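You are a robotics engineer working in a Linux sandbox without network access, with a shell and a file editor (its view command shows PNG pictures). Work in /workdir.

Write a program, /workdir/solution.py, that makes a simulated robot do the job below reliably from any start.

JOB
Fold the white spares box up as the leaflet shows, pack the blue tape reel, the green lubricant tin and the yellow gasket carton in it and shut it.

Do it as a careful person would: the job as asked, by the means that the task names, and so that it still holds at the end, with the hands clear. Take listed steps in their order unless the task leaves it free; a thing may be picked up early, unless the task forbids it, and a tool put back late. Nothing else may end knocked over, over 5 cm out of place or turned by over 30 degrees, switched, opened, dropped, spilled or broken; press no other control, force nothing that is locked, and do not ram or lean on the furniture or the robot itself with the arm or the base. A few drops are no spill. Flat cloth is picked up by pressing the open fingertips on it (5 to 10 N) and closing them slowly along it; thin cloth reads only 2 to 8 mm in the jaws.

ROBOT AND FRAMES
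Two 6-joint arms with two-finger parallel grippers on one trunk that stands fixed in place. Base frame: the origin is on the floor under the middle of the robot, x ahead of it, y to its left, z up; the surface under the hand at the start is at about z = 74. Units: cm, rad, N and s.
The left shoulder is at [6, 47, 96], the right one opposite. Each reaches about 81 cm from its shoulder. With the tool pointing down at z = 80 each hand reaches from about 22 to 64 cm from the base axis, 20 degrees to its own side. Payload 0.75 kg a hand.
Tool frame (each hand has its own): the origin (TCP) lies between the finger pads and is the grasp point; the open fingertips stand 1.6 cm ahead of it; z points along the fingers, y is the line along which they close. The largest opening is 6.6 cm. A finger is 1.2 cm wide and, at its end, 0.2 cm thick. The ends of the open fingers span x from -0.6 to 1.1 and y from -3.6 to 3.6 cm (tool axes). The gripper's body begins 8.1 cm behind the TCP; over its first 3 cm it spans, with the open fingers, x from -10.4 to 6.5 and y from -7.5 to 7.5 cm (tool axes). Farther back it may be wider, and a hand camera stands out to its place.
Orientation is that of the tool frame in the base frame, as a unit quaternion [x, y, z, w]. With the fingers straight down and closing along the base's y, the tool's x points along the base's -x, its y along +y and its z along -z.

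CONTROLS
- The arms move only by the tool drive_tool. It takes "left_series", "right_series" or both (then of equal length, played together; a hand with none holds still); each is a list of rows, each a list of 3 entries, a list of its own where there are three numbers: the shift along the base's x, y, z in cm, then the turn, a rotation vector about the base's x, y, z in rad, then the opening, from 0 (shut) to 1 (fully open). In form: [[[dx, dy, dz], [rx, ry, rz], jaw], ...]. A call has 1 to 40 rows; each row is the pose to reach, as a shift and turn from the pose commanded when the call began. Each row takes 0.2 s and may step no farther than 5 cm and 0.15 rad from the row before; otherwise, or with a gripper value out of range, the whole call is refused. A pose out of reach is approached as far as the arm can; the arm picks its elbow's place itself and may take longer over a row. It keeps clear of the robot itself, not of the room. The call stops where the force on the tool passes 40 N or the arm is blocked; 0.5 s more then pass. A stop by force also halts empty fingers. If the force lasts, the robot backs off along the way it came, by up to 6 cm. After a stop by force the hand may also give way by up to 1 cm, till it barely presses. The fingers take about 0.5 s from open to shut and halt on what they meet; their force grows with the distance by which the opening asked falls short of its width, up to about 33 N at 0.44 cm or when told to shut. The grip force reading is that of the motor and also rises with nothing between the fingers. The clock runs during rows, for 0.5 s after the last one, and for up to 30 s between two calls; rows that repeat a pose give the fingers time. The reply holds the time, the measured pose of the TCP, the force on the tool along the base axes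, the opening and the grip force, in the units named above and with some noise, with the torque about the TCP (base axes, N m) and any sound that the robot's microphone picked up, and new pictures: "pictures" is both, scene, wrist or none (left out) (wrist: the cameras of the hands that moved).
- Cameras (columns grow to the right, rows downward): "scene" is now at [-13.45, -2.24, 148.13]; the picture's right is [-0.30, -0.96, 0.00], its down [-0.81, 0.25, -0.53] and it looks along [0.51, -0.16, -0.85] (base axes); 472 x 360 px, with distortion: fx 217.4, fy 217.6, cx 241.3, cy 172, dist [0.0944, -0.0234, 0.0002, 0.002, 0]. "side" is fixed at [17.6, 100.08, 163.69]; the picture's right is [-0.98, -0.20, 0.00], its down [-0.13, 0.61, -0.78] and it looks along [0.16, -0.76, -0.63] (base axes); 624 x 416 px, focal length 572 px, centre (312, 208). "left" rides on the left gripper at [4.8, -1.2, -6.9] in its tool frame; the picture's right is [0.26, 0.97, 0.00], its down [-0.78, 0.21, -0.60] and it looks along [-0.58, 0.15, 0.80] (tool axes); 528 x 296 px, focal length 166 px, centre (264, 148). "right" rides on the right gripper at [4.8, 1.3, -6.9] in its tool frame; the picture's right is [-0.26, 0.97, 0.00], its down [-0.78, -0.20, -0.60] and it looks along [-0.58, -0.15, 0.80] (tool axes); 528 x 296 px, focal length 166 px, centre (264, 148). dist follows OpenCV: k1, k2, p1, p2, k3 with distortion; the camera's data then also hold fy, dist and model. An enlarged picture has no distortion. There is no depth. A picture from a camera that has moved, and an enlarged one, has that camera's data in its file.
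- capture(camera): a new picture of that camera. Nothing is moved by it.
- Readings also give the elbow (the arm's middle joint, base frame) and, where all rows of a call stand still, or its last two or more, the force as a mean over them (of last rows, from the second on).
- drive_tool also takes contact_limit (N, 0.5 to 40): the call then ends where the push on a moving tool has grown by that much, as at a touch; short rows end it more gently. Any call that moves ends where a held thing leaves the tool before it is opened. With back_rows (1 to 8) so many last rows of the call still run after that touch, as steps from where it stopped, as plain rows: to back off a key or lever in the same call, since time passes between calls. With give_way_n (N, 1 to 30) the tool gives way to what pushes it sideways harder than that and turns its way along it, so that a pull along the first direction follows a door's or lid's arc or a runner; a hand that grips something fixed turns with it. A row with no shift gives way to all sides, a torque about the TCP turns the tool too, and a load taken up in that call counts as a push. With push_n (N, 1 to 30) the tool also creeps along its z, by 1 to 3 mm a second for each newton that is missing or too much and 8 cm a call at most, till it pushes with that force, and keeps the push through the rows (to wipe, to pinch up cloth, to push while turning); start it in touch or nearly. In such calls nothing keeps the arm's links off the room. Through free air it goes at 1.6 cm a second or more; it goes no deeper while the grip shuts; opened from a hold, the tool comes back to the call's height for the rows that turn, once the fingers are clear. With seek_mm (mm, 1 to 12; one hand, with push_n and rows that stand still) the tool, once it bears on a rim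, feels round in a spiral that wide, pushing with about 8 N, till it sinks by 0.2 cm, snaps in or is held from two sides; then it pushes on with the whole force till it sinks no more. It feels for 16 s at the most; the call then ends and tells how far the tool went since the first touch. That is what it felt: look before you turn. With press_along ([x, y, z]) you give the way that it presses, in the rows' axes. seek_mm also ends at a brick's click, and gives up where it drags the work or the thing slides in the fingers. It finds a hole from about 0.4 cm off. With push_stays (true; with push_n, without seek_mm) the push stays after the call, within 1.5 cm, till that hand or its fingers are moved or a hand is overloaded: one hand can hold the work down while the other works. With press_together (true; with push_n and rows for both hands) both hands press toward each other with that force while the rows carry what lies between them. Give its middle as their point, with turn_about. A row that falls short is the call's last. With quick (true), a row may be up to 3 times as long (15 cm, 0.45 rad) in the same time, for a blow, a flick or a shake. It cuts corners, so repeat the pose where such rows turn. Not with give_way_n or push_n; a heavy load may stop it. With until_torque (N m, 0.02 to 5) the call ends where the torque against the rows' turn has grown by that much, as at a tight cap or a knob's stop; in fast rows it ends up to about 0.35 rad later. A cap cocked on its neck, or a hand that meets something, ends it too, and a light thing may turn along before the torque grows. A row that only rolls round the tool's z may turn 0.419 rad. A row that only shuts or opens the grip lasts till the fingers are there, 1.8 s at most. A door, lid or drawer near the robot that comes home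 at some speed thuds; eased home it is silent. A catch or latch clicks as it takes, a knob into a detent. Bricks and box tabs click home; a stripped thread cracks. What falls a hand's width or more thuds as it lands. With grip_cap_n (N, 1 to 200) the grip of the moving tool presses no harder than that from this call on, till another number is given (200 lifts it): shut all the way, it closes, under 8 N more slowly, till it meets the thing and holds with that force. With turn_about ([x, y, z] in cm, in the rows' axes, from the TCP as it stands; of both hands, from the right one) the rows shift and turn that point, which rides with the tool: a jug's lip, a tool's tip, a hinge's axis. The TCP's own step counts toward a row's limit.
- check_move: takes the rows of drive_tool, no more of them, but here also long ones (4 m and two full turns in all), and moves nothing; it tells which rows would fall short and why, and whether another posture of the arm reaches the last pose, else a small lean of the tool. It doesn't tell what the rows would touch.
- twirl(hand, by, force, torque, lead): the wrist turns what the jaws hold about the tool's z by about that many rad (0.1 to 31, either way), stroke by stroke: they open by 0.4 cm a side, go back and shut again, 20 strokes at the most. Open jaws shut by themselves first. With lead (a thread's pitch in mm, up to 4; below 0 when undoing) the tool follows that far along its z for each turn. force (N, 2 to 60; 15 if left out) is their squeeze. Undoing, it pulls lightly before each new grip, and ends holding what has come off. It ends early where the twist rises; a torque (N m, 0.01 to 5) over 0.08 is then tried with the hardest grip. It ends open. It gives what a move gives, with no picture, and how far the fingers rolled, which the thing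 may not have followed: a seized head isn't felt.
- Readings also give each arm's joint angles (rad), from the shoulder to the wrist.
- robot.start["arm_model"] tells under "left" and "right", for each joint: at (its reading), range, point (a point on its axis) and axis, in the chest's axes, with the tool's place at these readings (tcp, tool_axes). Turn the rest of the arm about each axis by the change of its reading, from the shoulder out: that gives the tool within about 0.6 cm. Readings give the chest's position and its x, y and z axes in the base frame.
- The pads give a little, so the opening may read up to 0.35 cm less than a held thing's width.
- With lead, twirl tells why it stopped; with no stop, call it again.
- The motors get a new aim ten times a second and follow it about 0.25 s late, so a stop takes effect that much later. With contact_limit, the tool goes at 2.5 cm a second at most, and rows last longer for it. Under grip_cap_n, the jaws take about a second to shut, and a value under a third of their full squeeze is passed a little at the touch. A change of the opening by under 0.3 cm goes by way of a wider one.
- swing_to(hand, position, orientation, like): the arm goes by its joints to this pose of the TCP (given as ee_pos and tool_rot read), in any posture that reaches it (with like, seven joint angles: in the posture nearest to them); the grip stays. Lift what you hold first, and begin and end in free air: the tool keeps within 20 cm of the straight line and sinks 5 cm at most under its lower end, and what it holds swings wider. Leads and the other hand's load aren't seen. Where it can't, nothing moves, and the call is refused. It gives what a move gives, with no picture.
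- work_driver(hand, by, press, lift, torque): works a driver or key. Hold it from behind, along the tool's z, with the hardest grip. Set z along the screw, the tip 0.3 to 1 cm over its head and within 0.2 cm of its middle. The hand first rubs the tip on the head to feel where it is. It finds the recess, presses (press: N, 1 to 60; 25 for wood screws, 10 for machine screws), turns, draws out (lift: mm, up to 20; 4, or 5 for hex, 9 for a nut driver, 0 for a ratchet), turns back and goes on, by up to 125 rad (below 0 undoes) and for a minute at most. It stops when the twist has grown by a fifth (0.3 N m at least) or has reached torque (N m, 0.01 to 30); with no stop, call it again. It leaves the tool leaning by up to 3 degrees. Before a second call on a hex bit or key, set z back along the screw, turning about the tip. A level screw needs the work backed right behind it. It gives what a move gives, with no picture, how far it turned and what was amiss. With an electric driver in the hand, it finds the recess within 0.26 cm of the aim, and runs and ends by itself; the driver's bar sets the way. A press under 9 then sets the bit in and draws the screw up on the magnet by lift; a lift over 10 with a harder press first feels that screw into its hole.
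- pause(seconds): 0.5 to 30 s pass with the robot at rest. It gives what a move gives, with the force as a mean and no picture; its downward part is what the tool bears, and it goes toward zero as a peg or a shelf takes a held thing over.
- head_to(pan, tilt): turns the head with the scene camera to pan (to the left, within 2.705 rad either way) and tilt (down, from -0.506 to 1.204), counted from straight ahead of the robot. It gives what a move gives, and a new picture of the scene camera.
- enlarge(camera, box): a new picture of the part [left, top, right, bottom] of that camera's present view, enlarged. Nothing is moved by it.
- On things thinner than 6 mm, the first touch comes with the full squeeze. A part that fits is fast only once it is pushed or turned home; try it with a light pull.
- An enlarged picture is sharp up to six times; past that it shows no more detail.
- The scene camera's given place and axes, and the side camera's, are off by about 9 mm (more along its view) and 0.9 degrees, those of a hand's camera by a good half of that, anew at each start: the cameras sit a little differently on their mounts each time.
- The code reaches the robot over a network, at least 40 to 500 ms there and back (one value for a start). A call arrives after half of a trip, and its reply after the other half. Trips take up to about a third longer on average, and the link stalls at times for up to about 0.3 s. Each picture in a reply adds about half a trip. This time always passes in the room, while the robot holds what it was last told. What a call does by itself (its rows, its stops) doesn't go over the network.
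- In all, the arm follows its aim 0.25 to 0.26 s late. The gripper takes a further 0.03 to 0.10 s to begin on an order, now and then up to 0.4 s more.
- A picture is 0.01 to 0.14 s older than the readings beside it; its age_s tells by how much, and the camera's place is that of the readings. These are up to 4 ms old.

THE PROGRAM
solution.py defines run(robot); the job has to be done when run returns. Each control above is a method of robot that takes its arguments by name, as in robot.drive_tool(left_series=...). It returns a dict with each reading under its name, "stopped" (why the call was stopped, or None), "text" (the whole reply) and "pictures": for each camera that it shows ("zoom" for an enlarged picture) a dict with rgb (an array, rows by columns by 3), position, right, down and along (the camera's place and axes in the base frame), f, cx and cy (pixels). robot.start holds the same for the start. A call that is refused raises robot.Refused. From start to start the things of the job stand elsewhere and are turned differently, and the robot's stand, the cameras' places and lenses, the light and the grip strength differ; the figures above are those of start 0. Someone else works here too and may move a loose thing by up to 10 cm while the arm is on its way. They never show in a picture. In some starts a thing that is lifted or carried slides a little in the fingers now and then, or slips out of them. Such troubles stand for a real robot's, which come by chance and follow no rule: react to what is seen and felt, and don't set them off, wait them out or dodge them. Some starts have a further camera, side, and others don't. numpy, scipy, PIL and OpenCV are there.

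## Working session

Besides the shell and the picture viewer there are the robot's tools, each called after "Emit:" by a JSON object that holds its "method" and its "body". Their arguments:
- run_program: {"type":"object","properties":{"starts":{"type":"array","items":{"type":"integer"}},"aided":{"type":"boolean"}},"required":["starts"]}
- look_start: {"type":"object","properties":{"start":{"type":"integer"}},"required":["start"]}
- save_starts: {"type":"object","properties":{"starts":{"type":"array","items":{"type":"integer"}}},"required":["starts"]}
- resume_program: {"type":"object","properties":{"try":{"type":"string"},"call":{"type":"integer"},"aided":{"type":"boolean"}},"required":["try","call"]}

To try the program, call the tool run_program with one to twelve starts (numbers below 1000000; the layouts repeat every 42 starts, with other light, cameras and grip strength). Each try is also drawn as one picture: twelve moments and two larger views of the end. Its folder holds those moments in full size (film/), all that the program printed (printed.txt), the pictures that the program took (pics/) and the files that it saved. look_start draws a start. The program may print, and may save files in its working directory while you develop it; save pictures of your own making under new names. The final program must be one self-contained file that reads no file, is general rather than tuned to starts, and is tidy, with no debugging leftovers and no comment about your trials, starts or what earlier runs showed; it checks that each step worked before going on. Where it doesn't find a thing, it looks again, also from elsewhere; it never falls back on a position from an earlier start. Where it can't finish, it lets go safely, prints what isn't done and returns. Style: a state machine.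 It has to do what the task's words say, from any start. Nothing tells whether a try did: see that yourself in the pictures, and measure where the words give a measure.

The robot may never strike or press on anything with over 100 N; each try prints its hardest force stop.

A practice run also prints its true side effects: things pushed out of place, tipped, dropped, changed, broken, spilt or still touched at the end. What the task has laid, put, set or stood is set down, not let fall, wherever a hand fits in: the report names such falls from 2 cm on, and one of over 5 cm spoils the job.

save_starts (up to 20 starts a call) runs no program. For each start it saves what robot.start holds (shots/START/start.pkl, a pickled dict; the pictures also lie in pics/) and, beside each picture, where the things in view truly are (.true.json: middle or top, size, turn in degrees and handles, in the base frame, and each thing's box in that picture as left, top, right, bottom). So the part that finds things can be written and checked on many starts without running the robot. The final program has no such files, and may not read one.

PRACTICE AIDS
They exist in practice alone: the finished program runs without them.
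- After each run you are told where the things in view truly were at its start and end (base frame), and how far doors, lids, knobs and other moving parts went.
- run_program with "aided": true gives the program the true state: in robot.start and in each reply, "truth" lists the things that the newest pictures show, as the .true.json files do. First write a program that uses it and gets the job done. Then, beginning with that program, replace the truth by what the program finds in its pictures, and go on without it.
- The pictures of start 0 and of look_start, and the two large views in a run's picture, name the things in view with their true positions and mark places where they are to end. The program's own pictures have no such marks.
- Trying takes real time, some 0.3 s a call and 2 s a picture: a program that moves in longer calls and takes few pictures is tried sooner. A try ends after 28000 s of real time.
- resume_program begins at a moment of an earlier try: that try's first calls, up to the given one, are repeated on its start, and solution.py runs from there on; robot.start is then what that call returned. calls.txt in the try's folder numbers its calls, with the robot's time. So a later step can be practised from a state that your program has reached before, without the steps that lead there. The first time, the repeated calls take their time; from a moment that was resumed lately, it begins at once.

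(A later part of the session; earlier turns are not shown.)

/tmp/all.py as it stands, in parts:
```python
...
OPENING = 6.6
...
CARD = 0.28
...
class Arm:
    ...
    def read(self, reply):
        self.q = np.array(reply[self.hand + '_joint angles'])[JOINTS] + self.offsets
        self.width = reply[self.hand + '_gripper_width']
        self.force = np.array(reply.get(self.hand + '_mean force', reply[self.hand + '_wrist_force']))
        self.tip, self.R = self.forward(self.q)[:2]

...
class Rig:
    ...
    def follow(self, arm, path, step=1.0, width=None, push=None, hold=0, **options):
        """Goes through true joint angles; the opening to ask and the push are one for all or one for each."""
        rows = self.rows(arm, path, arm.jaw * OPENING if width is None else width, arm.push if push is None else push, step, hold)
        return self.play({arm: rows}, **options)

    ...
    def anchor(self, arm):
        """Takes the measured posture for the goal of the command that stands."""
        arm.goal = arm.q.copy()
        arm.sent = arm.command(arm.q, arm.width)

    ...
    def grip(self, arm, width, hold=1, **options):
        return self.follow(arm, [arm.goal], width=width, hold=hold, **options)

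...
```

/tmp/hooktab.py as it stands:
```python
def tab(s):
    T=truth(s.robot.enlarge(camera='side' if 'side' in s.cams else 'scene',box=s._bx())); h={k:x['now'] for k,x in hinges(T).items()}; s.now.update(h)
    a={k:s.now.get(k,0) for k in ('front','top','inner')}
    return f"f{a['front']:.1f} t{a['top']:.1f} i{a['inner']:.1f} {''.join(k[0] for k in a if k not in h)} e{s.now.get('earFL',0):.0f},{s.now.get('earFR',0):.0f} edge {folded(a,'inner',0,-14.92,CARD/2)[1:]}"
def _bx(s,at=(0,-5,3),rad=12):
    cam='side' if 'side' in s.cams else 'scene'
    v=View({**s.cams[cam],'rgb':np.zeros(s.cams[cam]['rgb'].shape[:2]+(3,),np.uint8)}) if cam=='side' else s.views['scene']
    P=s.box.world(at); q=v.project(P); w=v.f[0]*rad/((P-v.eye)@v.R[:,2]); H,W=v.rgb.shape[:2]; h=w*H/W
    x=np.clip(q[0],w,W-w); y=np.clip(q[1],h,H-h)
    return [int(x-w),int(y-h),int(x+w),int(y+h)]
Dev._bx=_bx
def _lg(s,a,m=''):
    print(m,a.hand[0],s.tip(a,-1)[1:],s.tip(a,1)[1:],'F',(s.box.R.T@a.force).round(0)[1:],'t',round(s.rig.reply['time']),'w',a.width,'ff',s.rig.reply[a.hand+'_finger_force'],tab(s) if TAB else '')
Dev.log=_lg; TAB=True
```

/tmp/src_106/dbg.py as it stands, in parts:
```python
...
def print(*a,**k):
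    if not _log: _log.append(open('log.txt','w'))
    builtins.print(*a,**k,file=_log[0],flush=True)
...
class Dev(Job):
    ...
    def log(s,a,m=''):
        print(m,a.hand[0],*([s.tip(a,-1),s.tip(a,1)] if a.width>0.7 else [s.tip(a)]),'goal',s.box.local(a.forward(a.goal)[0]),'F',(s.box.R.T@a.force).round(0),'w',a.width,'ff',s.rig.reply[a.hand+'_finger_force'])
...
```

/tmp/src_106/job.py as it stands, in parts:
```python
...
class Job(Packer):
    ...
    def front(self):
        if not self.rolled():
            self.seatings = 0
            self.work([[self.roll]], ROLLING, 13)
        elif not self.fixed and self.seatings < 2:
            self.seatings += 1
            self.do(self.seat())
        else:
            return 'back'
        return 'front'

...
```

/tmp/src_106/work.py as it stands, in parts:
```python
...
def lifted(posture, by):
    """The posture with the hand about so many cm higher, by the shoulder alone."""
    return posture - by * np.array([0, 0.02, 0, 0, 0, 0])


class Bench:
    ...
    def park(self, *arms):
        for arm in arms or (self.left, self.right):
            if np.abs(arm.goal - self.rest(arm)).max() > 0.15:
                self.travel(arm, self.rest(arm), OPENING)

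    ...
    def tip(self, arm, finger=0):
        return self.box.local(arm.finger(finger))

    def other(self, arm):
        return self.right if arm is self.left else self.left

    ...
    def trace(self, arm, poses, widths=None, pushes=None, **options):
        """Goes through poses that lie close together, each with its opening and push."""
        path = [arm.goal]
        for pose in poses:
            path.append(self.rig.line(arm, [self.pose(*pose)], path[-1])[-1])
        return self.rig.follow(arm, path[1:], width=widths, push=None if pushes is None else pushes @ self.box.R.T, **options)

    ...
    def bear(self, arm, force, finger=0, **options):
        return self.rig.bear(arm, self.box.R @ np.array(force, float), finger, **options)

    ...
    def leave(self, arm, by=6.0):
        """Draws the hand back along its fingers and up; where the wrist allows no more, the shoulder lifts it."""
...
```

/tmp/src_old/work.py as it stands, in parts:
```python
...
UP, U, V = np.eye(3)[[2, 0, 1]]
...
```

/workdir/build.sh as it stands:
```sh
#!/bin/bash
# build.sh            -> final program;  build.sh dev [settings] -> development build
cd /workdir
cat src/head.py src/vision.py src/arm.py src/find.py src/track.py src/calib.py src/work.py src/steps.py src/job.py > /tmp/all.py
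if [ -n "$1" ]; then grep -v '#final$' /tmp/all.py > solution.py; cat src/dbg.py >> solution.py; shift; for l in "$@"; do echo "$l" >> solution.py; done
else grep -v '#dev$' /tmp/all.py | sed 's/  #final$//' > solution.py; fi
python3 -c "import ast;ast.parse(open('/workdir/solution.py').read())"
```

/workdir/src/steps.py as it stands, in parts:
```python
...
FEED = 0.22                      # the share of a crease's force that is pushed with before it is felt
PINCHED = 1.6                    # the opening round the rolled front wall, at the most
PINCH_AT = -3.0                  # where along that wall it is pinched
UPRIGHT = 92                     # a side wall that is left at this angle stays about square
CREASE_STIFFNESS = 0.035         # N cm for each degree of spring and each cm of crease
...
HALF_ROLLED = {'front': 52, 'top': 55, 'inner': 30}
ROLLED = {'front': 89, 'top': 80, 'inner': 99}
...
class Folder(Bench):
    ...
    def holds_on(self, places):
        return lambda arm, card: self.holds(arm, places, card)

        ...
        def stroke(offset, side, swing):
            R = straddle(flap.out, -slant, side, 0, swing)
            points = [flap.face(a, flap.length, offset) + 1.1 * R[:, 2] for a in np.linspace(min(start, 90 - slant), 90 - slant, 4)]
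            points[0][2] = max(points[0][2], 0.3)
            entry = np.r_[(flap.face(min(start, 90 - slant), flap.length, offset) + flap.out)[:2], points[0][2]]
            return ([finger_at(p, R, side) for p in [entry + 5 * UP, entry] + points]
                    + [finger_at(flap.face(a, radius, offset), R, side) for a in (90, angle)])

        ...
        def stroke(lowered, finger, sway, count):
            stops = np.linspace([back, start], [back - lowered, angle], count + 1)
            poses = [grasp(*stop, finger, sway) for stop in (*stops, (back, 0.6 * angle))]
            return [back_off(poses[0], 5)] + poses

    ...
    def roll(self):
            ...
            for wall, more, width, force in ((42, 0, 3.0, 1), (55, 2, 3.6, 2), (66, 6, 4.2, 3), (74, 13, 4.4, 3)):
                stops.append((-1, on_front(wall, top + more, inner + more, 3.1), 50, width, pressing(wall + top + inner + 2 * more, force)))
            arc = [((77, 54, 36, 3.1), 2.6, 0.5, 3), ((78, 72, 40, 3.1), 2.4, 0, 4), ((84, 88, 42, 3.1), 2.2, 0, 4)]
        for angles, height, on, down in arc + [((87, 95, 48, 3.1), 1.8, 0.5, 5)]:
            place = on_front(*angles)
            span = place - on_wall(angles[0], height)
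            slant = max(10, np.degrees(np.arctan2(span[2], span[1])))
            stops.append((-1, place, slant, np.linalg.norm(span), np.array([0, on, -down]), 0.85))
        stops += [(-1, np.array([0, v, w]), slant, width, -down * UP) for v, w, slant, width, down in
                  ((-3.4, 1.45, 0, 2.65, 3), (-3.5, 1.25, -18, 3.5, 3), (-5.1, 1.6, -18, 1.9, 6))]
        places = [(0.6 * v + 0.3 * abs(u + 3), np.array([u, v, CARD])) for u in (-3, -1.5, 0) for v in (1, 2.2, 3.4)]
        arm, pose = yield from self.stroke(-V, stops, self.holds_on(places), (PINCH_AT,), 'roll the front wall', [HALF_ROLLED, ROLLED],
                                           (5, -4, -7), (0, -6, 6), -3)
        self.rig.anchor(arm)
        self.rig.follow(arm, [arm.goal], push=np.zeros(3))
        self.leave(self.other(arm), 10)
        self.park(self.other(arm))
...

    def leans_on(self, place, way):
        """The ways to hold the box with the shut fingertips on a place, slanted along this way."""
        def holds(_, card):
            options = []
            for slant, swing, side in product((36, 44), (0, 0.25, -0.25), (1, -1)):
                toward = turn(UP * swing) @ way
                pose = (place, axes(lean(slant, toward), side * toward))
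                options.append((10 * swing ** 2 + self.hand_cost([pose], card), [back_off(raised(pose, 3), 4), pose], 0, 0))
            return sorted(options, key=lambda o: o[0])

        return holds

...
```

Emit:
{"method": "resume_program", "body": {"try": "098_start151", "call": 688, "aided": true}}

```text
start 151: the program ran to its end; ended at 1817 s after 78 calls; force stops 0; side effects: none; picture: runs/114_start151/film.png
truly, at the start (base frame, cm): white spares box middle [36.2, 18.1, 74.1], turned -112.0 degrees; blue tape reel middle [44.2, -8.9, 74.8], turned -171.0 degrees; white spares box inside top [36.3, 18.1, 74.3], turned -112.0 degrees; green lubricant tin middle [33.4, -4.2, 74.9], turned -162.0 degrees; yellow gasket carton middle [55.0, -3.4, 74.9], turned 163.0 degrees; white spares box front wall middle [28.7, 21.1, 74.1], turned to -0.0 degrees (shut 90.0, open 0.0); white spares box right side middle [32.0, 7.6, 74.1], turned to 0.0 degrees (shut 90.0, open 0.0); white spares box wall top middle [26.3, 22.0, 74.1], turned to -0.0 degrees (shut 90.0, open 0.0); white spares box right front ear middle [24.3, 10.7, 74.1], turned to -0.0 degrees (shut 90.0, open 0.0); white spares box inner wall middle [24.1, 22.9, 74.1], turned to -0.0 degrees (shut 90.0, open 0.0); white spares box back wall middle [43.7, 15.2, 74.1], turned to -0.0 degrees (shut 90.0, open 0.0); white spares box right back ear middle [39.5, 4.7, 74.1], turned to 0.0 degrees (shut 90.0, open 0.0); black diffuser middle [32.3, -24.2, 75.2], turned -90.0 degrees; white spares box left side middle [40.3, 28.7, 74.1], turned to 0.0 degrees (shut 90.0, open 0.0); white spares box left front ear middle [32.6, 31.7, 74.1], turned to -0.0 degrees (shut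 90.0, open 0.0); black diffuser middle [41.1, -24.2, 75.2], turned -90.0 degrees
truly, at the end (base frame, cm): white spares box middle [34.8, 6.7, 74.1], turned 4.0 degrees; blue tape reel middle [54.4, -17.7, 74.8], turned 176.0 degrees; white spares box inside top [34.8, 6.9, 74.3], turned 4.0 degrees; green lubricant tin middle [34.7, -40.2, 74.9], turned -164.0 degrees; yellow gasket carton middle [61.5, -40.7, 74.9], turned 72.0 degrees; cream impeller middle [32.3, -33.0, 75.0], turned -90.0 degrees; clamp bridge middle [30.3, 45.0, 74.7], turned 0.0 degrees; black diffuser middle [32.3, -24.2, 75.2], turned -90.0 degrees; clamp bridge middle [35.8, 45.0, 74.7], turned 0.0 degrees; cream impeller middle [41.1, -33.0, 75.0], turned -73.0 degrees; black thumb knob middle [42.8, 41.8, 74.9], turned -90.0 degrees; white spares box lid flap middle [33.3, 29.4, 74.2], turned to -0.0 degrees (shut 90.0, open 0.0); black diffuser middle [41.1, -24.2, 75.2], turned -90.0 degrees; black thumb knob middle [42.8, 48.2, 74.9], turned -90.0 degrees; blue valve cap middle [50.0, 41.8, 75.7], turned -90.0 degrees; white spares box lid middle [33.8, 22.3, 74.2], turned to 0.0 degrees (shut 90.0, open 0.0)
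truly, parts that move: white spares box front wall turns from 90 (shut) to 0 (open) degrees: -0 at the start, -0 to 90.6 on the way, 89.3 at the end; white spares box right side turns from 90 (shut) to 0 (open) degrees: 0 at the start, 0 to 91.8 on the way, 91.8 at the end; white spares box wall top turns from 90 (shut) to 0 (open) degrees: -0 at the start, -0 to 87.2 on the way, 87.2 at the end; white spares box right front ear turns from 90 (shut) to 0 (open) degrees: -0 at the start, -0 to 91.8 on the way, 89.6 at the end; white spares box inner wall turns from 90 (shut) to 0 (open) degrees: -0 at the start, -0 to 110.2 on the way, 91.8 at the end; white spares box back wall turns from 90 (shut) to 0 (open) degrees: -0 at the start, -0 to 2.3 on the way, 0 at the end; white spares box right back ear turns from 90 (shut) to 0 (open) degrees: 0 at the start, 0 to 85.1 on the way, 85.1 at the end; white spares box left side turns from 90 (shut) to 0 (open) degrees: 0 at the start, 0 to 91.8 on the way, 91.8 at the end
front real 208
```

```bash
cd /workdir; grep -v price $(ls -d runs/*_start151|tail -1)/log.txt | grep -v '^\[-[0-9]' | cut -c1-200 | tail -40
```

```text
resume ('099_start151', 582, 'front')
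   track 11 0 0.82
   see 590 ([34.8, 3.9, 74.1], 3.0, 0) 
   VISION err [ 0.1 -0.1  0.3  0. ] {} 3s
== front call 590 t 1683 real 10 spot [35.   4.2  3.8  0. ]
   pair roll the front wall right [10.8  4.1  5.1  1.8] [-3. -1.  6.] hold [-1.5   2.2   0.43] [-0.42 -0.52 -0.74] 3.0
 r [-5.46  1.49] [-4.65  1.49] F [-5.  3.] t 1753 w 0.81 ff 32.9 f90.0 t70.0 i110.2  e90,90 edge [-5.3   0.64]
-8 r [-5.49  1.56] [-4.6   1.45] F [-7.  8.] t 1756 w 0.89 ff 33.1 f90.6 t73.7 i106.6  e90,90 edge [-5.29  0.59]
-16 r [-5.37  1.88] [-4.27  1.6 ] F [-7. 11.] t 1760 w 1.14 ff 33.0 f90.6 t75.5 i104.8  e90,90 edge [-5.29  0.57]
-24 r [-5.53  2.11] [-4.09  1.54] F [-7. 13.] t 1764 w 1.55 ff 33.3 f90.6 t76.9 i103.5  e90,90 edge [-5.29  0.55]
 r [-5.49  1.6 ] [-3.93  1.  ] F [-4. 14.] t 1766 w 1.67 ff 32.7 f90.6 t77.1 i103.3  e90,90 edge [-5.29  0.55]
 r [-5.52  1.62] [-3.89  0.98] F [-4. 14.] t 1768 w 1.75 ff 14.5 f90.6 t77.2 i103.2  e90,90 edge [-5.29  0.55]
 r [-5.48  1.67] [-3.88  1.04] F [-4. 15.] t 1771 w 1.72 ff 10.9 f90.6 t77.2 i103.2  e90,90 edge [-5.29  0.55]
 r [-5.69  1.24] [-3.91  0.53] F [-3. 12.] t 1773 w 1.92 ff 6.5 f90.6 t77.2 i103.2  e90,90 edge [-5.29  0.55]
   track 11 0 0.8
   see 642 ([34.9, 6.5, 74.2], 4.0, 0) earFR 90 earFL 90 front 90 top 77 inner 102
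   VISION err [ 0.1 -0.   0.2  0. ] {'top': -36, 'earFL': -6, 'inner': -7, 'earFR': -5} 2s
== front call 642 t 1785 real 169 spot [35.1  6.9  4.2  0. ]
   SOUND 649 heard: click, click
 l [-5.55  4.66] [-5.55  4.66] F [-0. 10.] t 1802 w 0.0 ff 25.0 f89.4 t80.5 i98.4  e90,90 edge [-5.19  0.53]
 l [-5.46  4.51] [-5.46  4.51] F [-4. 17.] t 1804 w 0.0 ff 26.0 f89.8 t80.5 i98.4  e90,90 edge [-5.18  0.52]
 l [-5.39  4.52] [-5.39  4.52] F [ 0. 21.] t 1807 w 0.0 ff 26.2 f90.6 t86.6 i92.4  e90,90 edge [-5.18  0.44]
   track 11 0 0.81
   see 660 ([34.8, 6.7, 74.1], 4.0, 0) front 89 top 87 inner 92
   VISION err [ 0.2 -0.   0.2  0. ] {'top': -46, 'inner': 5} 2s
== front call 660 t 1815 real 208 spot [35.   7.1  4.2  0. ]
```

```bash
cd /workdir && ls runs/098_start126 | head -20; grep -h "see " runs/09[1-7]_*/log.txt | grep -E "lid 9[0-9]" | head; for f in runs/09[1-7]_*/log.txt; do grep -oE "top [0-9]+ inner [0-9]+" $f | tail -1; done | sort | uniq -c
```

```text
calls.txt
film
film.png
pics
printed.txt
solution.py
   see 999 ([35.0, 1.3, 74.1], -9.0, 0) back 87 lid 94 flap 86
   see 1001 ([35.0, 1.3, 74.1], -9.0, 0) back 87 lid 94 flap 86
   see 1003 ([35.0, 1.3, 74.1], -9.0, 0) back 87 lid 94 flap 86
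   see 1005 ([35.0, 1.3, 74.1], -9.0, 0) back 87 lid 94 flap 86
   see 1007 ([35.0, 1.3, 74.1], -9.0, 0) back 87 lid 94 flap 86
   see 1015 ([35.0, 1.3, 74.1], -9.0, 0) back 87 lid 94 flap 86
   see 1132 ([34.1, 2.1, 74.1], -6.0, 0) back 87 lid 92 flap 88
   see 1134 ([34.1, 2.1, 74.1], -6.0, 0) back 87 lid 94 flap 86
   see 1136 ([34.1, 2.1, 74.1], -6.0, 0) back 87 lid 94 flap 86
   see 1138 ([34.1, 2.1, 74.1], -6.0, 0) back 87 lid 94 flap 86
      1 top 22 inner 14
      1 top 32 inner 70
      1 top 32 inner 72
      1 top 4 inner 9
      1 top 42 inner 68
     14 top 79 inner 100
      1 top 79 inner 99
      6 top 80 inner 99
      2 top 81 inner 98
      3 top 82 inner 96
      4 top 82 inner 97
      2 top 82 inner 98
      5 top 83 inner 96
      4 top 84 inner 95
      1 top 84 inner 96
      2 top 86 inner 93
      2 top 87 inner 92
      1 top 88 inner 92
      2 top 93 inner 86
      1 top 94 inner 85
      1 top 94 inner 86
```

```bash
cd /workdir && python3 - <<'E'
p='src/steps.py'; s=open(p).read()
a=s.index("        stops += [(-1, np.array([0, v, w]), slant, width, -down * UP) for v, w, slant, width, down in")
b=s.index("    def leans_on(")
new='''        stops += [(-1, np.array([0, v, w]), slant, width, -3 * UP) for v, w, slant, width in
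                  ((-3.4, 1.45, 0, 2.65), (-3.5, 1.25, -18, 3.5), (-5.1, 1.6, -18, 1.9))]
        places = [(0.6 * v + 0.3 * abs(u + 3), np.array([u, v, CARD])) for u in (-3, -1.5, 0) for v in (1, 2.2, 3.4)]
        arm, pose = yield from self.stroke(-V, stops, self.holds_on(places), (-3,), 'roll the front wall', [HALF_ROLLED, ROLLED],
                                           (5, -4, -7), (0, -6, 6), -3)
        self.rig.anchor(arm)
        self.rig.follow(arm, [arm.goal], push=np.zeros(3))
        self.leave(self.other(arm), 10)
        self.park(self.other(arm))
        self.latch(arm, pose, *stops[-3:-1])
        self.rig.anchor(arm)
        self.rig.follow(arm, [arm.goal], push=np.zeros(3), width=OPENING, hold=2)
        self.leave(arm)

    def pinch(self, arm, pose, stop):
        """Pinches the inner panel to the front wall; tells whether it has got there."""
        slant, width, push = stop[2:]
        self.rig.anchor(arm)
        self.trace(arm, [pose(stop)], width, push, hold=1)
        self.log(arm)  #dev
        self.bear(arm, -5 * UP)
        self.rig.grip(arm, 0, hold=12, grip_cap_n=200)
        self.log(arm, f'pinch{slant}')  #dev
        self.rig.anchor(arm)
        closed = PINCHED - 0.03 * slant
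        if arm.width > closed:
            low = arm.goal
            self.rig.follow(arm, [lifted(low, 1)], push=np.zeros(3), hold=8)
            self.rig.follow(arm, [low])
            self.log(arm, 'lifted')  #dev
        return arm.width < closed

    def latch(self, arm, pose, upright, slanted):
        """Pinches the front wall and twists the hand, so that the inner finger drags the tabs down into their slots.

        Tabs that stick on the floor are lifted by a slanted pinch; the grip is then eased till the fingers slide down with them."""
        if self.pinch(arm, pose, upright):
            for slant in (-8, -15, -22):
                self.rig.anchor(arm)
                self.trace(arm, [(self.tip(arm) - 0.1 * V, pose((*upright[:2], slant, 0))[1])], pushes=-10 * UP, step=0.5, hold=1)
                self.log(arm, f'twist{slant}')  #dev
        elif self.pinch(arm, pose, slanted) or self.pinch(arm, pose, (*slanted[:2], -27, *slanted[3:])):
            clicks = self.rig.clicks
            self.rig.anchor(arm)
            self.bear(arm, -15 * UP, hold=2)
            for force in (14, 9, 6):
                self.rig.grip(arm, 0, hold=3, grip_cap_n=force)
                self.log(arm, 'ease')  #dev
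                if self.rig.clicks > clicks or min(self.tip(arm, side)[2] for side in (1, -1)) < 0.7:
                    break

'''
s=s[:a]+new+s[b:]
s=s.replace("PINCHED = 1.6                    # the opening round the rolled front wall, at the most\nPINCH_AT = -3.0                  # where along that wall it is pinched\n",
 "PINCHED = 1.1                    # the opening of upright fingers round the rolled front wall, at the most\n")
open(p,'w').write(s)
p='src/job.py'; s=open(p).read()
s=s.replace("        elif not self.fixed and self.seatings < 2:\n","        elif self.seatings < (1 if self.fixed else 3):\n")
open(p,'w').write(s)
E
grep -n "PINCH" src/*.py | grep -v exp_; cat > /tmp/hookfront.py <<'E'
VISION=True
def STOP(s,state): return state=='back'
E
grep -n "def look" -A32 src/work.py | head -60
```

```text
src/steps.py:4:PIN_FORCE, PINCH_FORCE, HOLD_FORCE, PRISE_FORCE = 24.0, 15.0, 20.0, 8.0
src/steps.py:6:PINCHED = 1.1                    # the opening of upright fingers round the rolled front wall, at the most
src/steps.py:102:        self.rig.grip(arm, 0, hold=0, grip_cap_n=PINCH_FORCE)
src/steps.py:467:        closed = PINCHED - 0.03 * slant
75:    def look(self):
76-        """Finds the box's place and creases anew; where it is not as expected, it looks again, more widely and for any state."""
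77-        self.park()
78-        best = (0.45, None, None)
79-        for margin, within, scattered in ((8, PUSHED, 0), (8, 2, 0), (20, 2, 60), (30, PUSHED, 60), (70, 24, 0)):
80-            wide = within > PUSHED
81-            points = np.vstack([self.box.copy().bend(outcome).outline() for outcome in [{}] + self.outcomes])
82-            loose = [h for h in HINGES if abs(self.box.angles[h]) > 5 and h not in self.fixed]
83-            unsure = [h for h in HINGES if any(h in outcome for outcome in self.outcomes)] or loose
84-            outcomes = (self.outcomes + [{h: self.box.angles[h] for h in loose}] * wide
85-                        + [{h: self.chance.uniform(*RANGES[h[:4]]) for h in unsure} for _ in range(scattered)])
86-            sights = self.sights(points, margin, (self.left, self.right) if outcomes else ())
87-            box, share = track(self.box, sights, outcomes, loose, within)
88-            print('   track', within, scattered, round(share, 2))  #dev
89-            if np.linalg.norm(box.origin - self.box.origin) > 5 and not wide:
90-                self.box = box if share > 0.4 else self.box
91-            elif share > best[0]:
92-                best = (share, box, sights[0].view)
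93-            if best[0] > 0.55:
94-                break
95-        if best[1] is None:
96-            raise Failed('the box is not to be made out')
97-        self.box, self.scene, self.outcomes, self.stale = *best[1:], [], False
98-
99-    def calibrate(self):
100-        """Finds the blank, with the head turned another way at each attempt, and measures the arms and cameras on it."""
101-        rig, pan = self.rig, (0.25, 0.05, 0.45)[self.attempts['blank'] % 3]
102-        self.attempts['blank'] += 1
103-        self.park()
104-        self.views = {'scene': View(rig.take(self.robot.head_to(pan=pan, tilt=0.95))['pictures']['scene'])}
105-        self.box = find_blank(self.views['scene'])
106-        outline = np.c_[SAMPLES[:, 1:3], np.zeros(len(SAMPLES))]
107-        self.cal = cal = Calibration(rig, self.box, self.enlarge(self.box.world(outline)))
```

```bash
cd /workdir && cat /tmp/hooktab.py > /tmp/hooktab2.py && cat >> /tmp/hooktab2.py <<'E'
_st=['']
def _lg2(s,a,m=''):
    if _st[0]=='front':
        try: _lg(s,a,m)
        except Exception as e: print('tab?',e)
Dev.log=_lg2
VISION=True
_n=Counter()
def STOP(s,state):
    _st[0]=state
    return state=='back' or s.attempts['roll the front wall']>3
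E
./build.sh dev "$(cat /tmp/hooktab2.py)"
```

```text
(no output)
```

Emit:
{"method": "run_program", "body": {"starts": [2,9,14,151,6,141,155,159,11,163,16,3], "aided": true}}

```text
start 2: the program ran to its end; ended at 1713 s after 806 calls; force stops 4, the hardest at 46 N; side effects: none; picture: runs/115_start2/film.png
truly, at the start (base frame, cm): white spares box middle [27.7, 19.2, 74.1], turned -116.0 degrees; blue tape reel middle [26.0, -0.3, 74.8], turned -98.0 degrees; white spares box inside top [27.8, 19.1, 74.3], turned -116.0 degrees; green lubricant tin middle [54.5, -3.4, 74.9], turned -78.0 degrees; yellow gasket carton middle [38.0, -4.3, 74.9], turned -177.0 degrees; black diffuser middle [31.1, -19.2, 75.2], turned -90.0 degrees; blue valve cap middle [40.0, 46.8, 75.7], turned -90.0 degrees; white spares box left back ear middle [39.8, 25.8, 74.1], turned to 0.0 degrees (shut 90.0, open 0.0); blue valve cap middle [46.8, 46.8, 75.7], turned -90.0 degrees; black diffuser middle [22.3, -19.2, 75.2], turned -90.0 degrees; white spares box left side middle [32.6, 29.4, 74.1], turned to 0.0 degrees (shut 90.0, open 0.0); white spares box right back ear middle [30.0, 5.5, 74.1], turned to 0.0 degrees (shut 90.0, open 0.0); white spares box left lid wing middle [46.4, 21.5, 74.1], turned to 0.0 degrees (shut 90.0, open 0.0); white spares box right lid wing middle [37.5, 3.0, 74.1], turned to 0.0 degrees (shut 90.0, open 0.0); black diffuser middle [39.9, -19.2, 75.2], turned -90.0 degrees; black thumb knob middle [32.8, 46.8, 74.9], turned -90.0 degrees
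truly, at the end (base frame, cm): white spares box middle [33.4, 4.7, 74.2], turned 3.0 degrees; blue tape reel middle [51.8, -38.7, 74.8], turned -154.0 degrees; white spares box inside top [33.4, 4.8, 74.3], turned 3.0 degrees; green lubricant tin middle [29.3, -33.9, 74.9], turned -10.0 degrees; yellow gasket carton middle [61.1, -13.3, 74.9], turned -162.0 degrees; black thumb knob middle [32.8, 46.8, 74.9], turned -90.0 degrees; blue valve cap middle [40.0, 46.8, 75.7], turned -90.0 degrees; cream impeller middle [31.1, -28.0, 75.0], turned -73.0 degrees; cream impeller middle [39.9, -28.0, 75.0], turned -56.0 degrees; clamp bridge middle [25.8, 50.0, 74.7], turned 0.0 degrees; white spares box lid flap middle [32.1, 27.4, 74.2], turned to -0.0 degrees (shut 90.0, open 0.0); black thumb knob middle [32.8, 53.2, 74.9], turned -90.0 degrees; blue valve cap middle [40.0, 53.2, 75.7], turned -90.0 degrees; blue valve cap middle [46.8, 46.8, 75.7], turned -90.0 degrees; cream impeller middle [22.3, -28.0, 75.0], turned -90.0 degrees; black diffuser middle [31.1, -19.2, 75.2], turned -90.0 degrees
truly, parts that move: white spares box left back ear turns from 90 (shut) to 0 (open) degrees: 0 at the start, -72.8 to 153.6 on the way, 88.6 at the end; white spares box left side turns from 90 (shut) to 0 (open) degrees: 0 at the start, 0 to 158.9 on the way, 90.4 at the end; white spares box right back ear turns from 90 (shut) to 0 (open) degrees: 0 at the start, -77.6 to 155.5 on the way, 85.1 at the end; white spares box left lid wing turns from 90 (shut) to 0 (open) degrees: 0 at the start, 0 to 0.1 on the way, 0.1 at the end; white spares box right lid wing turns from 90 (shut) to 0 (open) degrees: 0 at the start, 0 to 0.3 on the way, 0.2 at the end; white spares box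 left front ear turns from 90 (shut) to 0 (open) degrees: -0 at the start, -72.9 to 156.2 on the way, 89.5 at the end; white spares box back wall turns from 90 (shut) to 0 (open) degrees: -0 at the start, -0.1 to 4 on the way, -0 at the end; white spares box front wall turns from 90 (shut) to 0 (open) degrees: -0 at the start, -0.5 to 90.6 on the way, 89.3 at the end
back real 1754

start 9: the program ran to its end; ended at 1270 s after 565 calls; force stops 0; side effects: none; picture: runs/115_start9/film.png
truly, at the start (base frame, cm): white spares box middle [26.7, 20.2, 74.1], turned -79.0 degrees; blue tape reel middle [31.4, -0.1, 74.8], turned 138.0 degrees; white spares box inside top [26.9, 20.3, 74.3], turned -79.0 degrees; green lubricant tin middle [50.3, 8.0, 74.9], turned -45.0 degrees; yellow gasket carton middle [42.4, 0.0, 74.9], turned 90.0 degrees; white spares box right side middle [28.9, 9.1, 74.1], turned to 0.0 degrees (shut 90.0, open 0.0); white spares box right back ear middle [36.8, 10.7, 74.1], turned to 0.0 degrees (shut 90.0, open 0.0); black diffuser middle [31.1, -19.2, 75.2], turned -90.0 degrees; black diffuser middle [39.9, -19.2, 75.2], turned -90.0 degrees; white spares box right front ear middle [20.8, 7.6, 74.1], turned to -0.0 degrees (shut 90.0, open 0.0); white spares box left lid wing middle [40.3, 33.4, 74.1], turned to 0.0 degrees (shut 90.0, open 0.0); white spares box right lid wing middle [44.3, 13.2, 74.1], turned to 0.0 degrees (shut 90.0, open 0.0); blue valve cap middle [46.8, 46.8, 75.7], turned -90.0 degrees; blue valve cap middle [40.0, 46.8, 75.7], turned -90.0 degrees; black diffuser middle [22.3, -19.2, 75.2], turned -90.0 degrees; black diffuser middle [48.7, -19.2, 75.2], turned -90.0 degrees
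truly, at the end (base frame, cm): white spares box middle [34.3, 4.9, 74.2], turned 5.0 degrees; blue tape reel middle [51.6, -35.8, 74.8], turned 130.0 degrees; white spares box inside top [34.3, 5.0, 74.3], turned 5.0 degrees; green lubricant tin middle [29.1, -34.9, 74.9], turned -102.0 degrees; yellow gasket carton middle [57.2, -13.5, 74.9], turned 28.0 degrees; black thumb knob middle [32.8, 46.8, 74.9], turned -90.0 degrees; blue valve cap middle [40.0, 46.8, 75.7], turned -90.0 degrees; clamp bridge middle [25.8, 50.0, 74.7], turned 0.0 degrees; cream impeller middle [31.1, -28.0, 75.0], turned -73.0 degrees; black thumb knob middle [32.8, 53.2, 74.9], turned -90.0 degrees; cream impeller middle [39.9, -28.0, 75.0], turned -56.0 degrees; blue valve cap middle [40.0, 53.2, 75.7], turned -90.0 degrees; white spares box lid flap middle [32.4, 27.5, 74.2], turned to -0.0 degrees (shut 90.0, open 0.0); clamp bridge middle [20.3, 50.0, 74.7], turned 0.0 degrees; cream impeller middle [22.3, -28.0, 75.0], turned -90.0 degrees; blue valve cap middle [46.8, 46.8, 75.7], turned -90.0 degrees
truly, parts that move: white spares box right side turns from 90 (shut) to 0 (open) degrees: 0 at the start, 0 to 155.2 on the way, 91.7 at the end; white spares box right back ear turns from 90 (shut) to 0 (open) degrees: 0 at the start, -60.5 to 154.2 on the way, 83.6 at the end; white spares box right front ear turns from 90 (shut) to 0 (open) degrees: -0 at the start, -60.6 to 157.7 on the way, 89.6 at the end; white spares box left lid wing turns from 90 (shut) to 0 (open) degrees: 0 at the start, 0 to 0.3 on the way, 0.3 at the end; white spares box right lid wing turns from 90 (shut) to 0 (open) degrees: 0 at the start, 0 to 0.2 on the way, 0.2 at the end; white spares box left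 back ear turns from 90 (shut) to 0 (open) degrees: 0 at the start, -71 to 154.5 on the way, 85 at the end; white spares box left side turns from 90 (shut) to 0 (open) degrees: 0 at the start, -0.1 to 158.3 on the way, 91.8 at the end; white spares box back wall turns from 90 (shut) to 0 (open) degrees: -0 at the start, -0.5 to 2.9 on the way, -0 at the end
back real 1195

start 14: the program ran to its end; ended at 1408 s after 587 calls; force stops 0; side effects: none; picture: runs/115_start14/film.png
truly, at the start (base frame, cm): white spares box middle [37.3, 14.4, 74.1], turned -86.0 degrees; blue tape reel middle [27.9, -6.5, 74.8], turned -1.0 degrees; white spares box inside top [37.5, 14.4, 74.3], turned -86.0 degrees; green lubricant tin middle [47.1, -12.4, 74.9], turned 70.0 degrees; yellow gasket carton middle [35.9, -15.6, 74.9], turned -101.0 degrees; white spares box left side middle [36.6, 25.7, 74.1], turned to 0.0 degrees (shut 90.0, open 0.0); white spares box front wall middle [29.3, 13.9, 74.1], turned to -0.0 degrees (shut 90.0, open 0.0); white spares box back wall middle [45.4, 15.0, 74.1], turned to -0.0 degrees (shut 90.0, open 0.0); white spares box left front ear middle [28.3, 25.1, 74.1], turned to -0.0 degrees (shut 90.0, open 0.0); white spares box left back ear middle [44.6, 26.2, 74.1], turned to 0.0 degrees (shut 90.0, open 0.0); black diffuser middle [36.1, -29.2, 75.2], turned -90.0 degrees; white spares box wall top middle [26.8, 13.7, 74.1], turned to -0.0 degrees (shut 90.0, open 0.0); black diffuser middle [44.9, -29.2, 75.2], turned -90.0 degrees; white spares box inner wall middle [24.4, 13.5, 74.1], turned to 0.0 degrees (shut 90.0, open 0.0); black diffuser middle [27.3, -29.2, 75.2], turned -90.0 degrees; white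 spares box right side middle [38.1, 3.1, 74.1], turned to 0.0 degrees (shut 90.0, open 0.0)
truly, at the end (base frame, cm): white spares box middle [35.8, 3.8, 74.1], turned 2.0 degrees; blue tape reel middle [27.5, -17.4, 74.8], turned -8.0 degrees; white spares box inside top [35.8, 4.0, 74.3], turned 2.0 degrees; green lubricant tin middle [48.6, -14.6, 74.9], turned 68.0 degrees; yellow gasket carton middle [39.4, -18.9, 74.9], turned -103.0 degrees; black diffuser middle [36.1, -29.2, 75.2], turned -90.0 degrees; black diffuser middle [27.3, -29.2, 75.2], turned -90.0 degrees; cream impeller middle [36.1, -38.0, 75.0], turned -73.0 degrees; cream impeller middle [27.3, -38.0, 75.0], turned -90.0 degrees; black diffuser middle [44.9, -29.2, 75.2], turned -90.0 degrees; black thumb knob middle [37.8, 36.8, 74.9], turned -90.0 degrees; clamp bridge middle [30.8, 40.0, 74.7], turned 0.0 degrees; cream impeller middle [44.9, -38.0, 75.0], turned -56.0 degrees; black thumb knob middle [37.8, 43.2, 74.9], turned -90.0 degrees; blue valve cap middle [45.0, 36.8, 75.7], turned -90.0 degrees; clamp bridge middle [25.3, 40.0, 74.7], turned 0.0 degrees
truly, parts that move: white spares box left side turns from 90 (shut) to 0 (open) degrees: 0 at the start, -0.1 to 157.5 on the way, 90.8 at the end; white spares box front wall turns from 90 (shut) to 0 (open) degrees: -0 at the start, -0.3 to 90.6 on the way, 89.3 at the end; white spares box back wall turns from 90 (shut) to 0 (open) degrees: -0 at the start, -0.1 to 2.9 on the way, 0 at the end; white spares box left front ear turns from 90 (shut) to 0 (open) degrees: -0 at the start, -68.5 to 161.1 on the way, 89.6 at the end; white spares box left back ear turns from 90 (shut) to 0 (open) degrees: 0 at the start, -68.4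 to 155 on the way, 85.5 at the end; white spares box wall top turns from 90 (shut) to 0 (open) degrees: -0 at the start, -0 to 99.4 on the way, 90.4 at the end; white spares box inner wall turns from 90 (shut) to 0 (open) degrees: 0 at the start, 0 to 110.7 on the way, 88.7 at the end; white spares box right side turns from 90 (shut) to 0 (open) degrees: 0 at the start, -0.1 to 157 on the way, 91.8 at the end
back real 1289

start 151: the program ran to its end; ended at 1375 s after 554 calls; force stops 0; side effects: none; picture: runs/115_start151/film.png
truly, at the start (base frame, cm): white spares box middle [36.2, 18.1, 74.1], turned -112.0 degrees; blue tape reel middle [44.2, -8.9, 74.8], turned -171.0 degrees; white spares box inside top [36.3, 18.1, 74.3], turned -112.0 degrees; green lubricant tin middle [33.4, -4.2, 74.9], turned -162.0 degrees; yellow gasket carton middle [55.0, -3.4, 74.9], turned 163.0 degrees; white spares box front wall middle [28.7, 21.1, 74.1], turned to -0.0 degrees (shut 90.0, open 0.0); white spares box right side middle [32.0, 7.6, 74.1], turned to 0.0 degrees (shut 90.0, open 0.0); white spares box wall top middle [26.3, 22.0, 74.1], turned to -0.0 degrees (shut 90.0, open 0.0); white spares box right front ear middle [24.3, 10.7, 74.1], turned to -0.0 degrees (shut 90.0, open 0.0); white spares box inner wall middle [24.1, 22.9, 74.1], turned to -0.0 degrees (shut 90.0, open 0.0); white spares box back wall middle [43.7, 15.2, 74.1], turned to -0.0 degrees (shut 90.0, open 0.0); white spares box right back ear middle [39.5, 4.7, 74.1], turned to 0.0 degrees (shut 90.0, open 0.0); black diffuser middle [32.3, -24.2, 75.2], turned -90.0 degrees; white spares box left side middle [40.3, 28.7, 74.1], turned to 0.0 degrees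 (shut 90.0, open 0.0); white spares box left front ear middle [32.6, 31.7, 74.1], turned to -0.0 degrees (shut 90.0, open 0.0); black diffuser middle [41.1, -24.2, 75.2], turned -90.0 degrees
truly, at the end (base frame, cm): white spares box middle [33.6, 5.5, 74.2], turned 2.0 degrees; blue tape reel middle [35.9, -40.4, 74.8], turned 117.0 degrees; white spares box inside top [33.6, 5.6, 74.3], turned 2.0 degrees; green lubricant tin middle [54.4, -17.8, 74.9], turned -154.0 degrees; yellow gasket carton middle [61.6, -40.5, 74.9], turned 159.0 degrees; cream impeller middle [32.3, -33.0, 75.0], turned -90.0 degrees; clamp bridge middle [30.3, 45.0, 74.7], turned 0.0 degrees; clamp bridge middle [35.8, 45.0, 74.7], turned 0.0 degrees; black diffuser middle [32.3, -24.2, 75.2], turned -90.0 degrees; cream impeller middle [41.1, -33.0, 75.0], turned -73.0 degrees; black thumb knob middle [42.8, 41.8, 74.9], turned -90.0 degrees; white spares box lid flap middle [32.7, 28.2, 74.1], turned to -0.0 degrees (shut 90.0, open 0.0); black diffuser middle [41.1, -24.2, 75.2], turned -90.0 degrees; black thumb knob middle [42.8, 48.2, 74.9], turned -90.0 degrees; blue valve cap middle [50.0, 41.8, 75.7], turned -90.0 degrees; white spares box lid middle [33.0, 21.1, 74.2], turned to 0.0 degrees (shut 90.0, open 0.0)
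truly, parts that move: white spares box front wall turns from 90 (shut) to 0 (open) degrees: -0 at the start, -0.2 to 45.7 on the way, 22.1 at the end; white spares box right side turns from 90 (shut) to 0 (open) degrees: 0 at the start, 0 to 159.7 on the way, 89.1 at the end; white spares box wall top turns from 90 (shut) to 0 (open) degrees: -0 at the start, -0 to 52.8 on the way, 24.9 at the end; white spares box right front ear turns from 90 (shut) to 0 (open) degrees: -0 at the start, -75.5 to 155.6 on the way, 85.8 at the end; white spares box inner wall turns from 90 (shut) to 0 (open) degrees: -0 at the start, -0 to 31.6 on the way, 13.2 at the end; white spares box back wall turns from 90 (shut) to 0 (open) degrees: -0 at the start, -0.1 to 0.4 on the way, -0 at the end; white spares box right back ear turns from 90 (shut) to 0 (open) degrees: 0 at the start, -75.4 to 150.6 on the way, 85.9 at the end; white spares box left side turns from 90 (shut) to 0 (open) degrees: 0 at the start, 0 to 159.6 on the way, 89.9 at the end
front real 1222 survey1 clear6 sides9 ears7 crease4 front36

start 6: the program ran to its end; ended at 1345 s after 656 calls; force stops 0; side effects: none; picture: runs/115_start6/film.png
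truly, at the start (base frame, cm): white spares box middle [34.8, 11.9, 74.1], turned -88.0 degrees; blue tape reel middle [34.0, -9.1, 74.8], turned 68.0 degrees; white spares box inside top [35.0, 11.9, 74.3], turned -88.0 degrees; green lubricant tin middle [56.8, -10.0, 74.9], turned -111.0 degrees; yellow gasket carton middle [47.5, -4.2, 74.9], turned 52.0 degrees; white spares box left side middle [34.5, 23.2, 74.1], turned to 0.0 degrees (shut 90.0, open 0.0); white spares box left back ear middle [42.5, 23.5, 74.1], turned to 0.0 degrees (shut 90.0, open 0.0); white spares box back wall middle [42.9, 12.2, 74.1], turned to -0.0 degrees (shut 90.0, open 0.0); white spares box front wall middle [26.8, 11.6, 74.1], turned to -0.0 degrees (shut 90.0, open 0.0); white spares box left front ear middle [26.2, 22.9, 74.1], turned to -0.0 degrees (shut 90.0, open 0.0); white spares box left lid wing middle [50.4, 22.7, 74.1], turned to 0.0 degrees (shut 90.0, open 0.0); white spares box lid middle [50.5, 12.4, 74.1], turned to -0.0 degrees (shut 90.0, open 0.0); white spares box wall top middle [24.3, 11.6, 74.1], turned to -0.0 degrees (shut 90.0, open 0.0); white spares box inner wall middle [21.8, 11.5, 74.1], turned to -0.0 degrees (shut 90.0, open 0.0); white spares box right side middle [35.2, 0.6, 74.1], turned to 0.0 degrees (shut 90.0, open 0.0); white spares box right back ear middle [43.2, 0.9, 74.1], turned to 0.0 degrees (shut 90.0, open 0.0)
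truly, at the end (base frame, cm): white spares box middle [34.5, 8.5, 74.1], turned 0.0 degrees; blue tape reel middle [45.8, -16.0, 74.8], turned 53.0 degrees; white spares box inside top [34.5, 8.6, 74.3], turned 0.0 degrees; green lubricant tin middle [54.1, -16.7, 74.9], turned -115.0 degrees; yellow gasket carton middle [36.5, -40.0, 74.9], turned 62.0 degrees; cream impeller middle [32.3, -33.0, 75.0], turned -90.0 degrees; clamp bridge middle [30.3, 45.0, 74.7], turned 0.0 degrees; clamp bridge middle [35.8, 45.0, 74.7], turned 0.0 degrees; black diffuser middle [32.3, -24.2, 75.2], turned -90.0 degrees; white spares box lid flap middle [34.6, 31.2, 74.2], turned to -0.0 degrees (shut 90.0, open 0.0); black thumb knob middle [42.8, 41.8, 74.9], turned -90.0 degrees; cream impeller middle [41.1, -33.0, 75.0], turned -73.0 degrees; black diffuser middle [41.1, -24.2, 75.2], turned -90.0 degrees; black thumb knob middle [42.8, 48.2, 74.9], turned -90.0 degrees; white spares box lid middle [34.6, 24.1, 74.2], turned to 0.0 degrees (shut 90.0, open 0.0); blue valve cap middle [50.0, 41.8, 75.7], turned -90.0 degrees
truly, parts that move: white spares box left side turns from 90 (shut) to 0 (open) degrees: 0 at the start, -0.1 to 158.8 on the way, 91.8 at the end; white spares box left back ear turns from 90 (shut) to 0 (open) degrees: 0 at the start, -72.6 to 155.1 on the way, 84.3 at the end; white spares box back wall turns from 90 (shut) to 0 (open) degrees: -0 at the start, -0.2 to 1.4 on the way, 0 at the end; white spares box front wall turns from 90 (shut) to 0 (open) degrees: -0 at the start, -0.3 to 90.6 on the way, 89.3 at the end; white spares box left front ear turns from 90 (shut) to 0 (open) degrees: -0 at the start, -72.6 to 159.4 on the way, 89.6 at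 the end; white spares box left lid wing turns from 90 (shut) to 0 (open) degrees: 0 at the start, 0 to 0.2 on the way, 0.1 at the end; white spares box lid turns from 90 (shut) to 0 (open) degrees: -0 at the start, -0.2 to 0.6 on the way, 0 at the end; white spares box wall top turns from 90 (shut) to 0 (open) degrees: -0 at the start, -0 to 98 on the way, 91 at the end
back real 1290

start 141: the program ran to its end; ended at 1234 s after 648 calls; force stops 0; side effects: none; picture: runs/115_start141/film.png
truly, at the start (base frame, cm): white spares box middle [36.9, 12.9, 74.1], turned -72.0 degrees; blue tape reel middle [35.0, -10.5, 74.8], turned -43.0 degrees; white spares box inside top [37.1, 12.9, 74.3], turned -72.0 degrees; green lubricant tin middle [54.0, -10.5, 74.9], turned 123.0 degrees; yellow gasket carton middle [26.2, -7.1, 74.9], turned 110.0 degrees; white spares box left side middle [33.5, 23.6, 74.1], turned to 0.0 degrees (shut 90.0, open 0.0); white spares box left back ear middle [41.2, 26.0, 74.1], turned to 0.0 degrees (shut 90.0, open 0.0); white spares box back wall middle [44.6, 15.3, 74.1], turned to -0.0 degrees (shut 90.0, open 0.0); white spares box left front ear middle [25.6, 21.1, 74.1], turned to -0.0 degrees (shut 90.0, open 0.0); white spares box front wall middle [29.2, 10.4, 74.1], turned to -0.0 degrees (shut 90.0, open 0.0); white spares box left lid wing middle [49.0, 27.5, 74.1], turned to 0.0 degrees (shut 90.0, open 0.0); white spares box wall top middle [26.9, 9.7, 74.1], turned to -0.0 degrees (shut 90.0, open 0.0); white spares box lid middle [51.8, 17.6, 74.1], turned to -0.0 degrees (shut 90.0, open 0.0); black thumb knob middle [37.8, 36.8, 74.9], turned -90.0 degrees; white spares box inner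 wall middle [24.5, 8.9, 74.1], turned to 0.0 degrees (shut 90.0, open 0.0); blue valve cap middle [45.0, 36.8, 75.7], turned -90.0 degrees
truly, at the end (base frame, cm): white spares box middle [35.4, 3.5, 74.2], turned 3.0 degrees; blue tape reel middle [41.6, -17.4, 74.8], turned -54.0 degrees; white spares box inside top [35.4, 3.7, 74.3], turned 3.0 degrees; green lubricant tin middle [49.8, -15.4, 74.9], turned 123.0 degrees; yellow gasket carton middle [30.9, -19.2, 74.9], turned 134.0 degrees; clamp bridge middle [30.8, 40.0, 74.7], turned 0.0 degrees; black thumb knob middle [37.8, 36.8, 74.9], turned -90.0 degrees; black thumb knob middle [37.8, 43.2, 74.9], turned -90.0 degrees; clamp bridge middle [25.3, 40.0, 74.7], turned 0.0 degrees; black diffuser middle [36.1, -29.2, 75.2], turned -90.0 degrees; black diffuser middle [27.3, -29.2, 75.2], turned -90.0 degrees; cream impeller middle [36.1, -38.0, 75.0], turned -73.0 degrees; cream impeller middle [27.3, -38.0, 75.0], turned -90.0 degrees; blue valve cap middle [45.0, 36.8, 75.7], turned -90.0 degrees; blue valve cap middle [45.0, 43.2, 75.7], turned -90.0 degrees; black diffuser middle [44.9, -29.2, 75.2], turned -90.0 degrees
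truly, parts that move: white spares box left side turns from 90 (shut) to 0 (open) degrees: 0 at the start, -0.1 to 159.2 on the way, 91.8 at the end; white spares box left back ear turns from 90 (shut) to 0 (open) degrees: 0 at the start, -73.9 to 155.7 on the way, 84.7 at the end; white spares box back wall turns from 90 (shut) to 0 (open) degrees: -0 at the start, -0.5 to 3.8 on the way, -0.2 at the end; white spares box left front ear turns from 90 (shut) to 0 (open) degrees: -0 at the start, -74 to 159.5 on the way, 89.6 at the end; white spares box front wall turns from 90 (shut) to 0 (open) degrees: -0 at the start, -0.3 to 90.6 on the way, 89.3 at the end; white spares box left lid wing turns from 90 (shut) to 0 (open) degrees: 0 at the start, 0 to 0.4 on the way, 0.3 at the end; white spares box wall top turns from 90 (shut) to 0 (open) degrees: -0 at the start, -0 to 98.7 on the way, 90 at the end; white spares box lid turns from 90 (shut) to 0 (open) degrees: -0 at the start, -0.3 to 0.2 on the way, -0.1 at the end
back real 1168

start 155: the program ran to its end; ended at 470 s after 261 calls; force stops 0; side effects: none; picture: runs/115_start155/film.png
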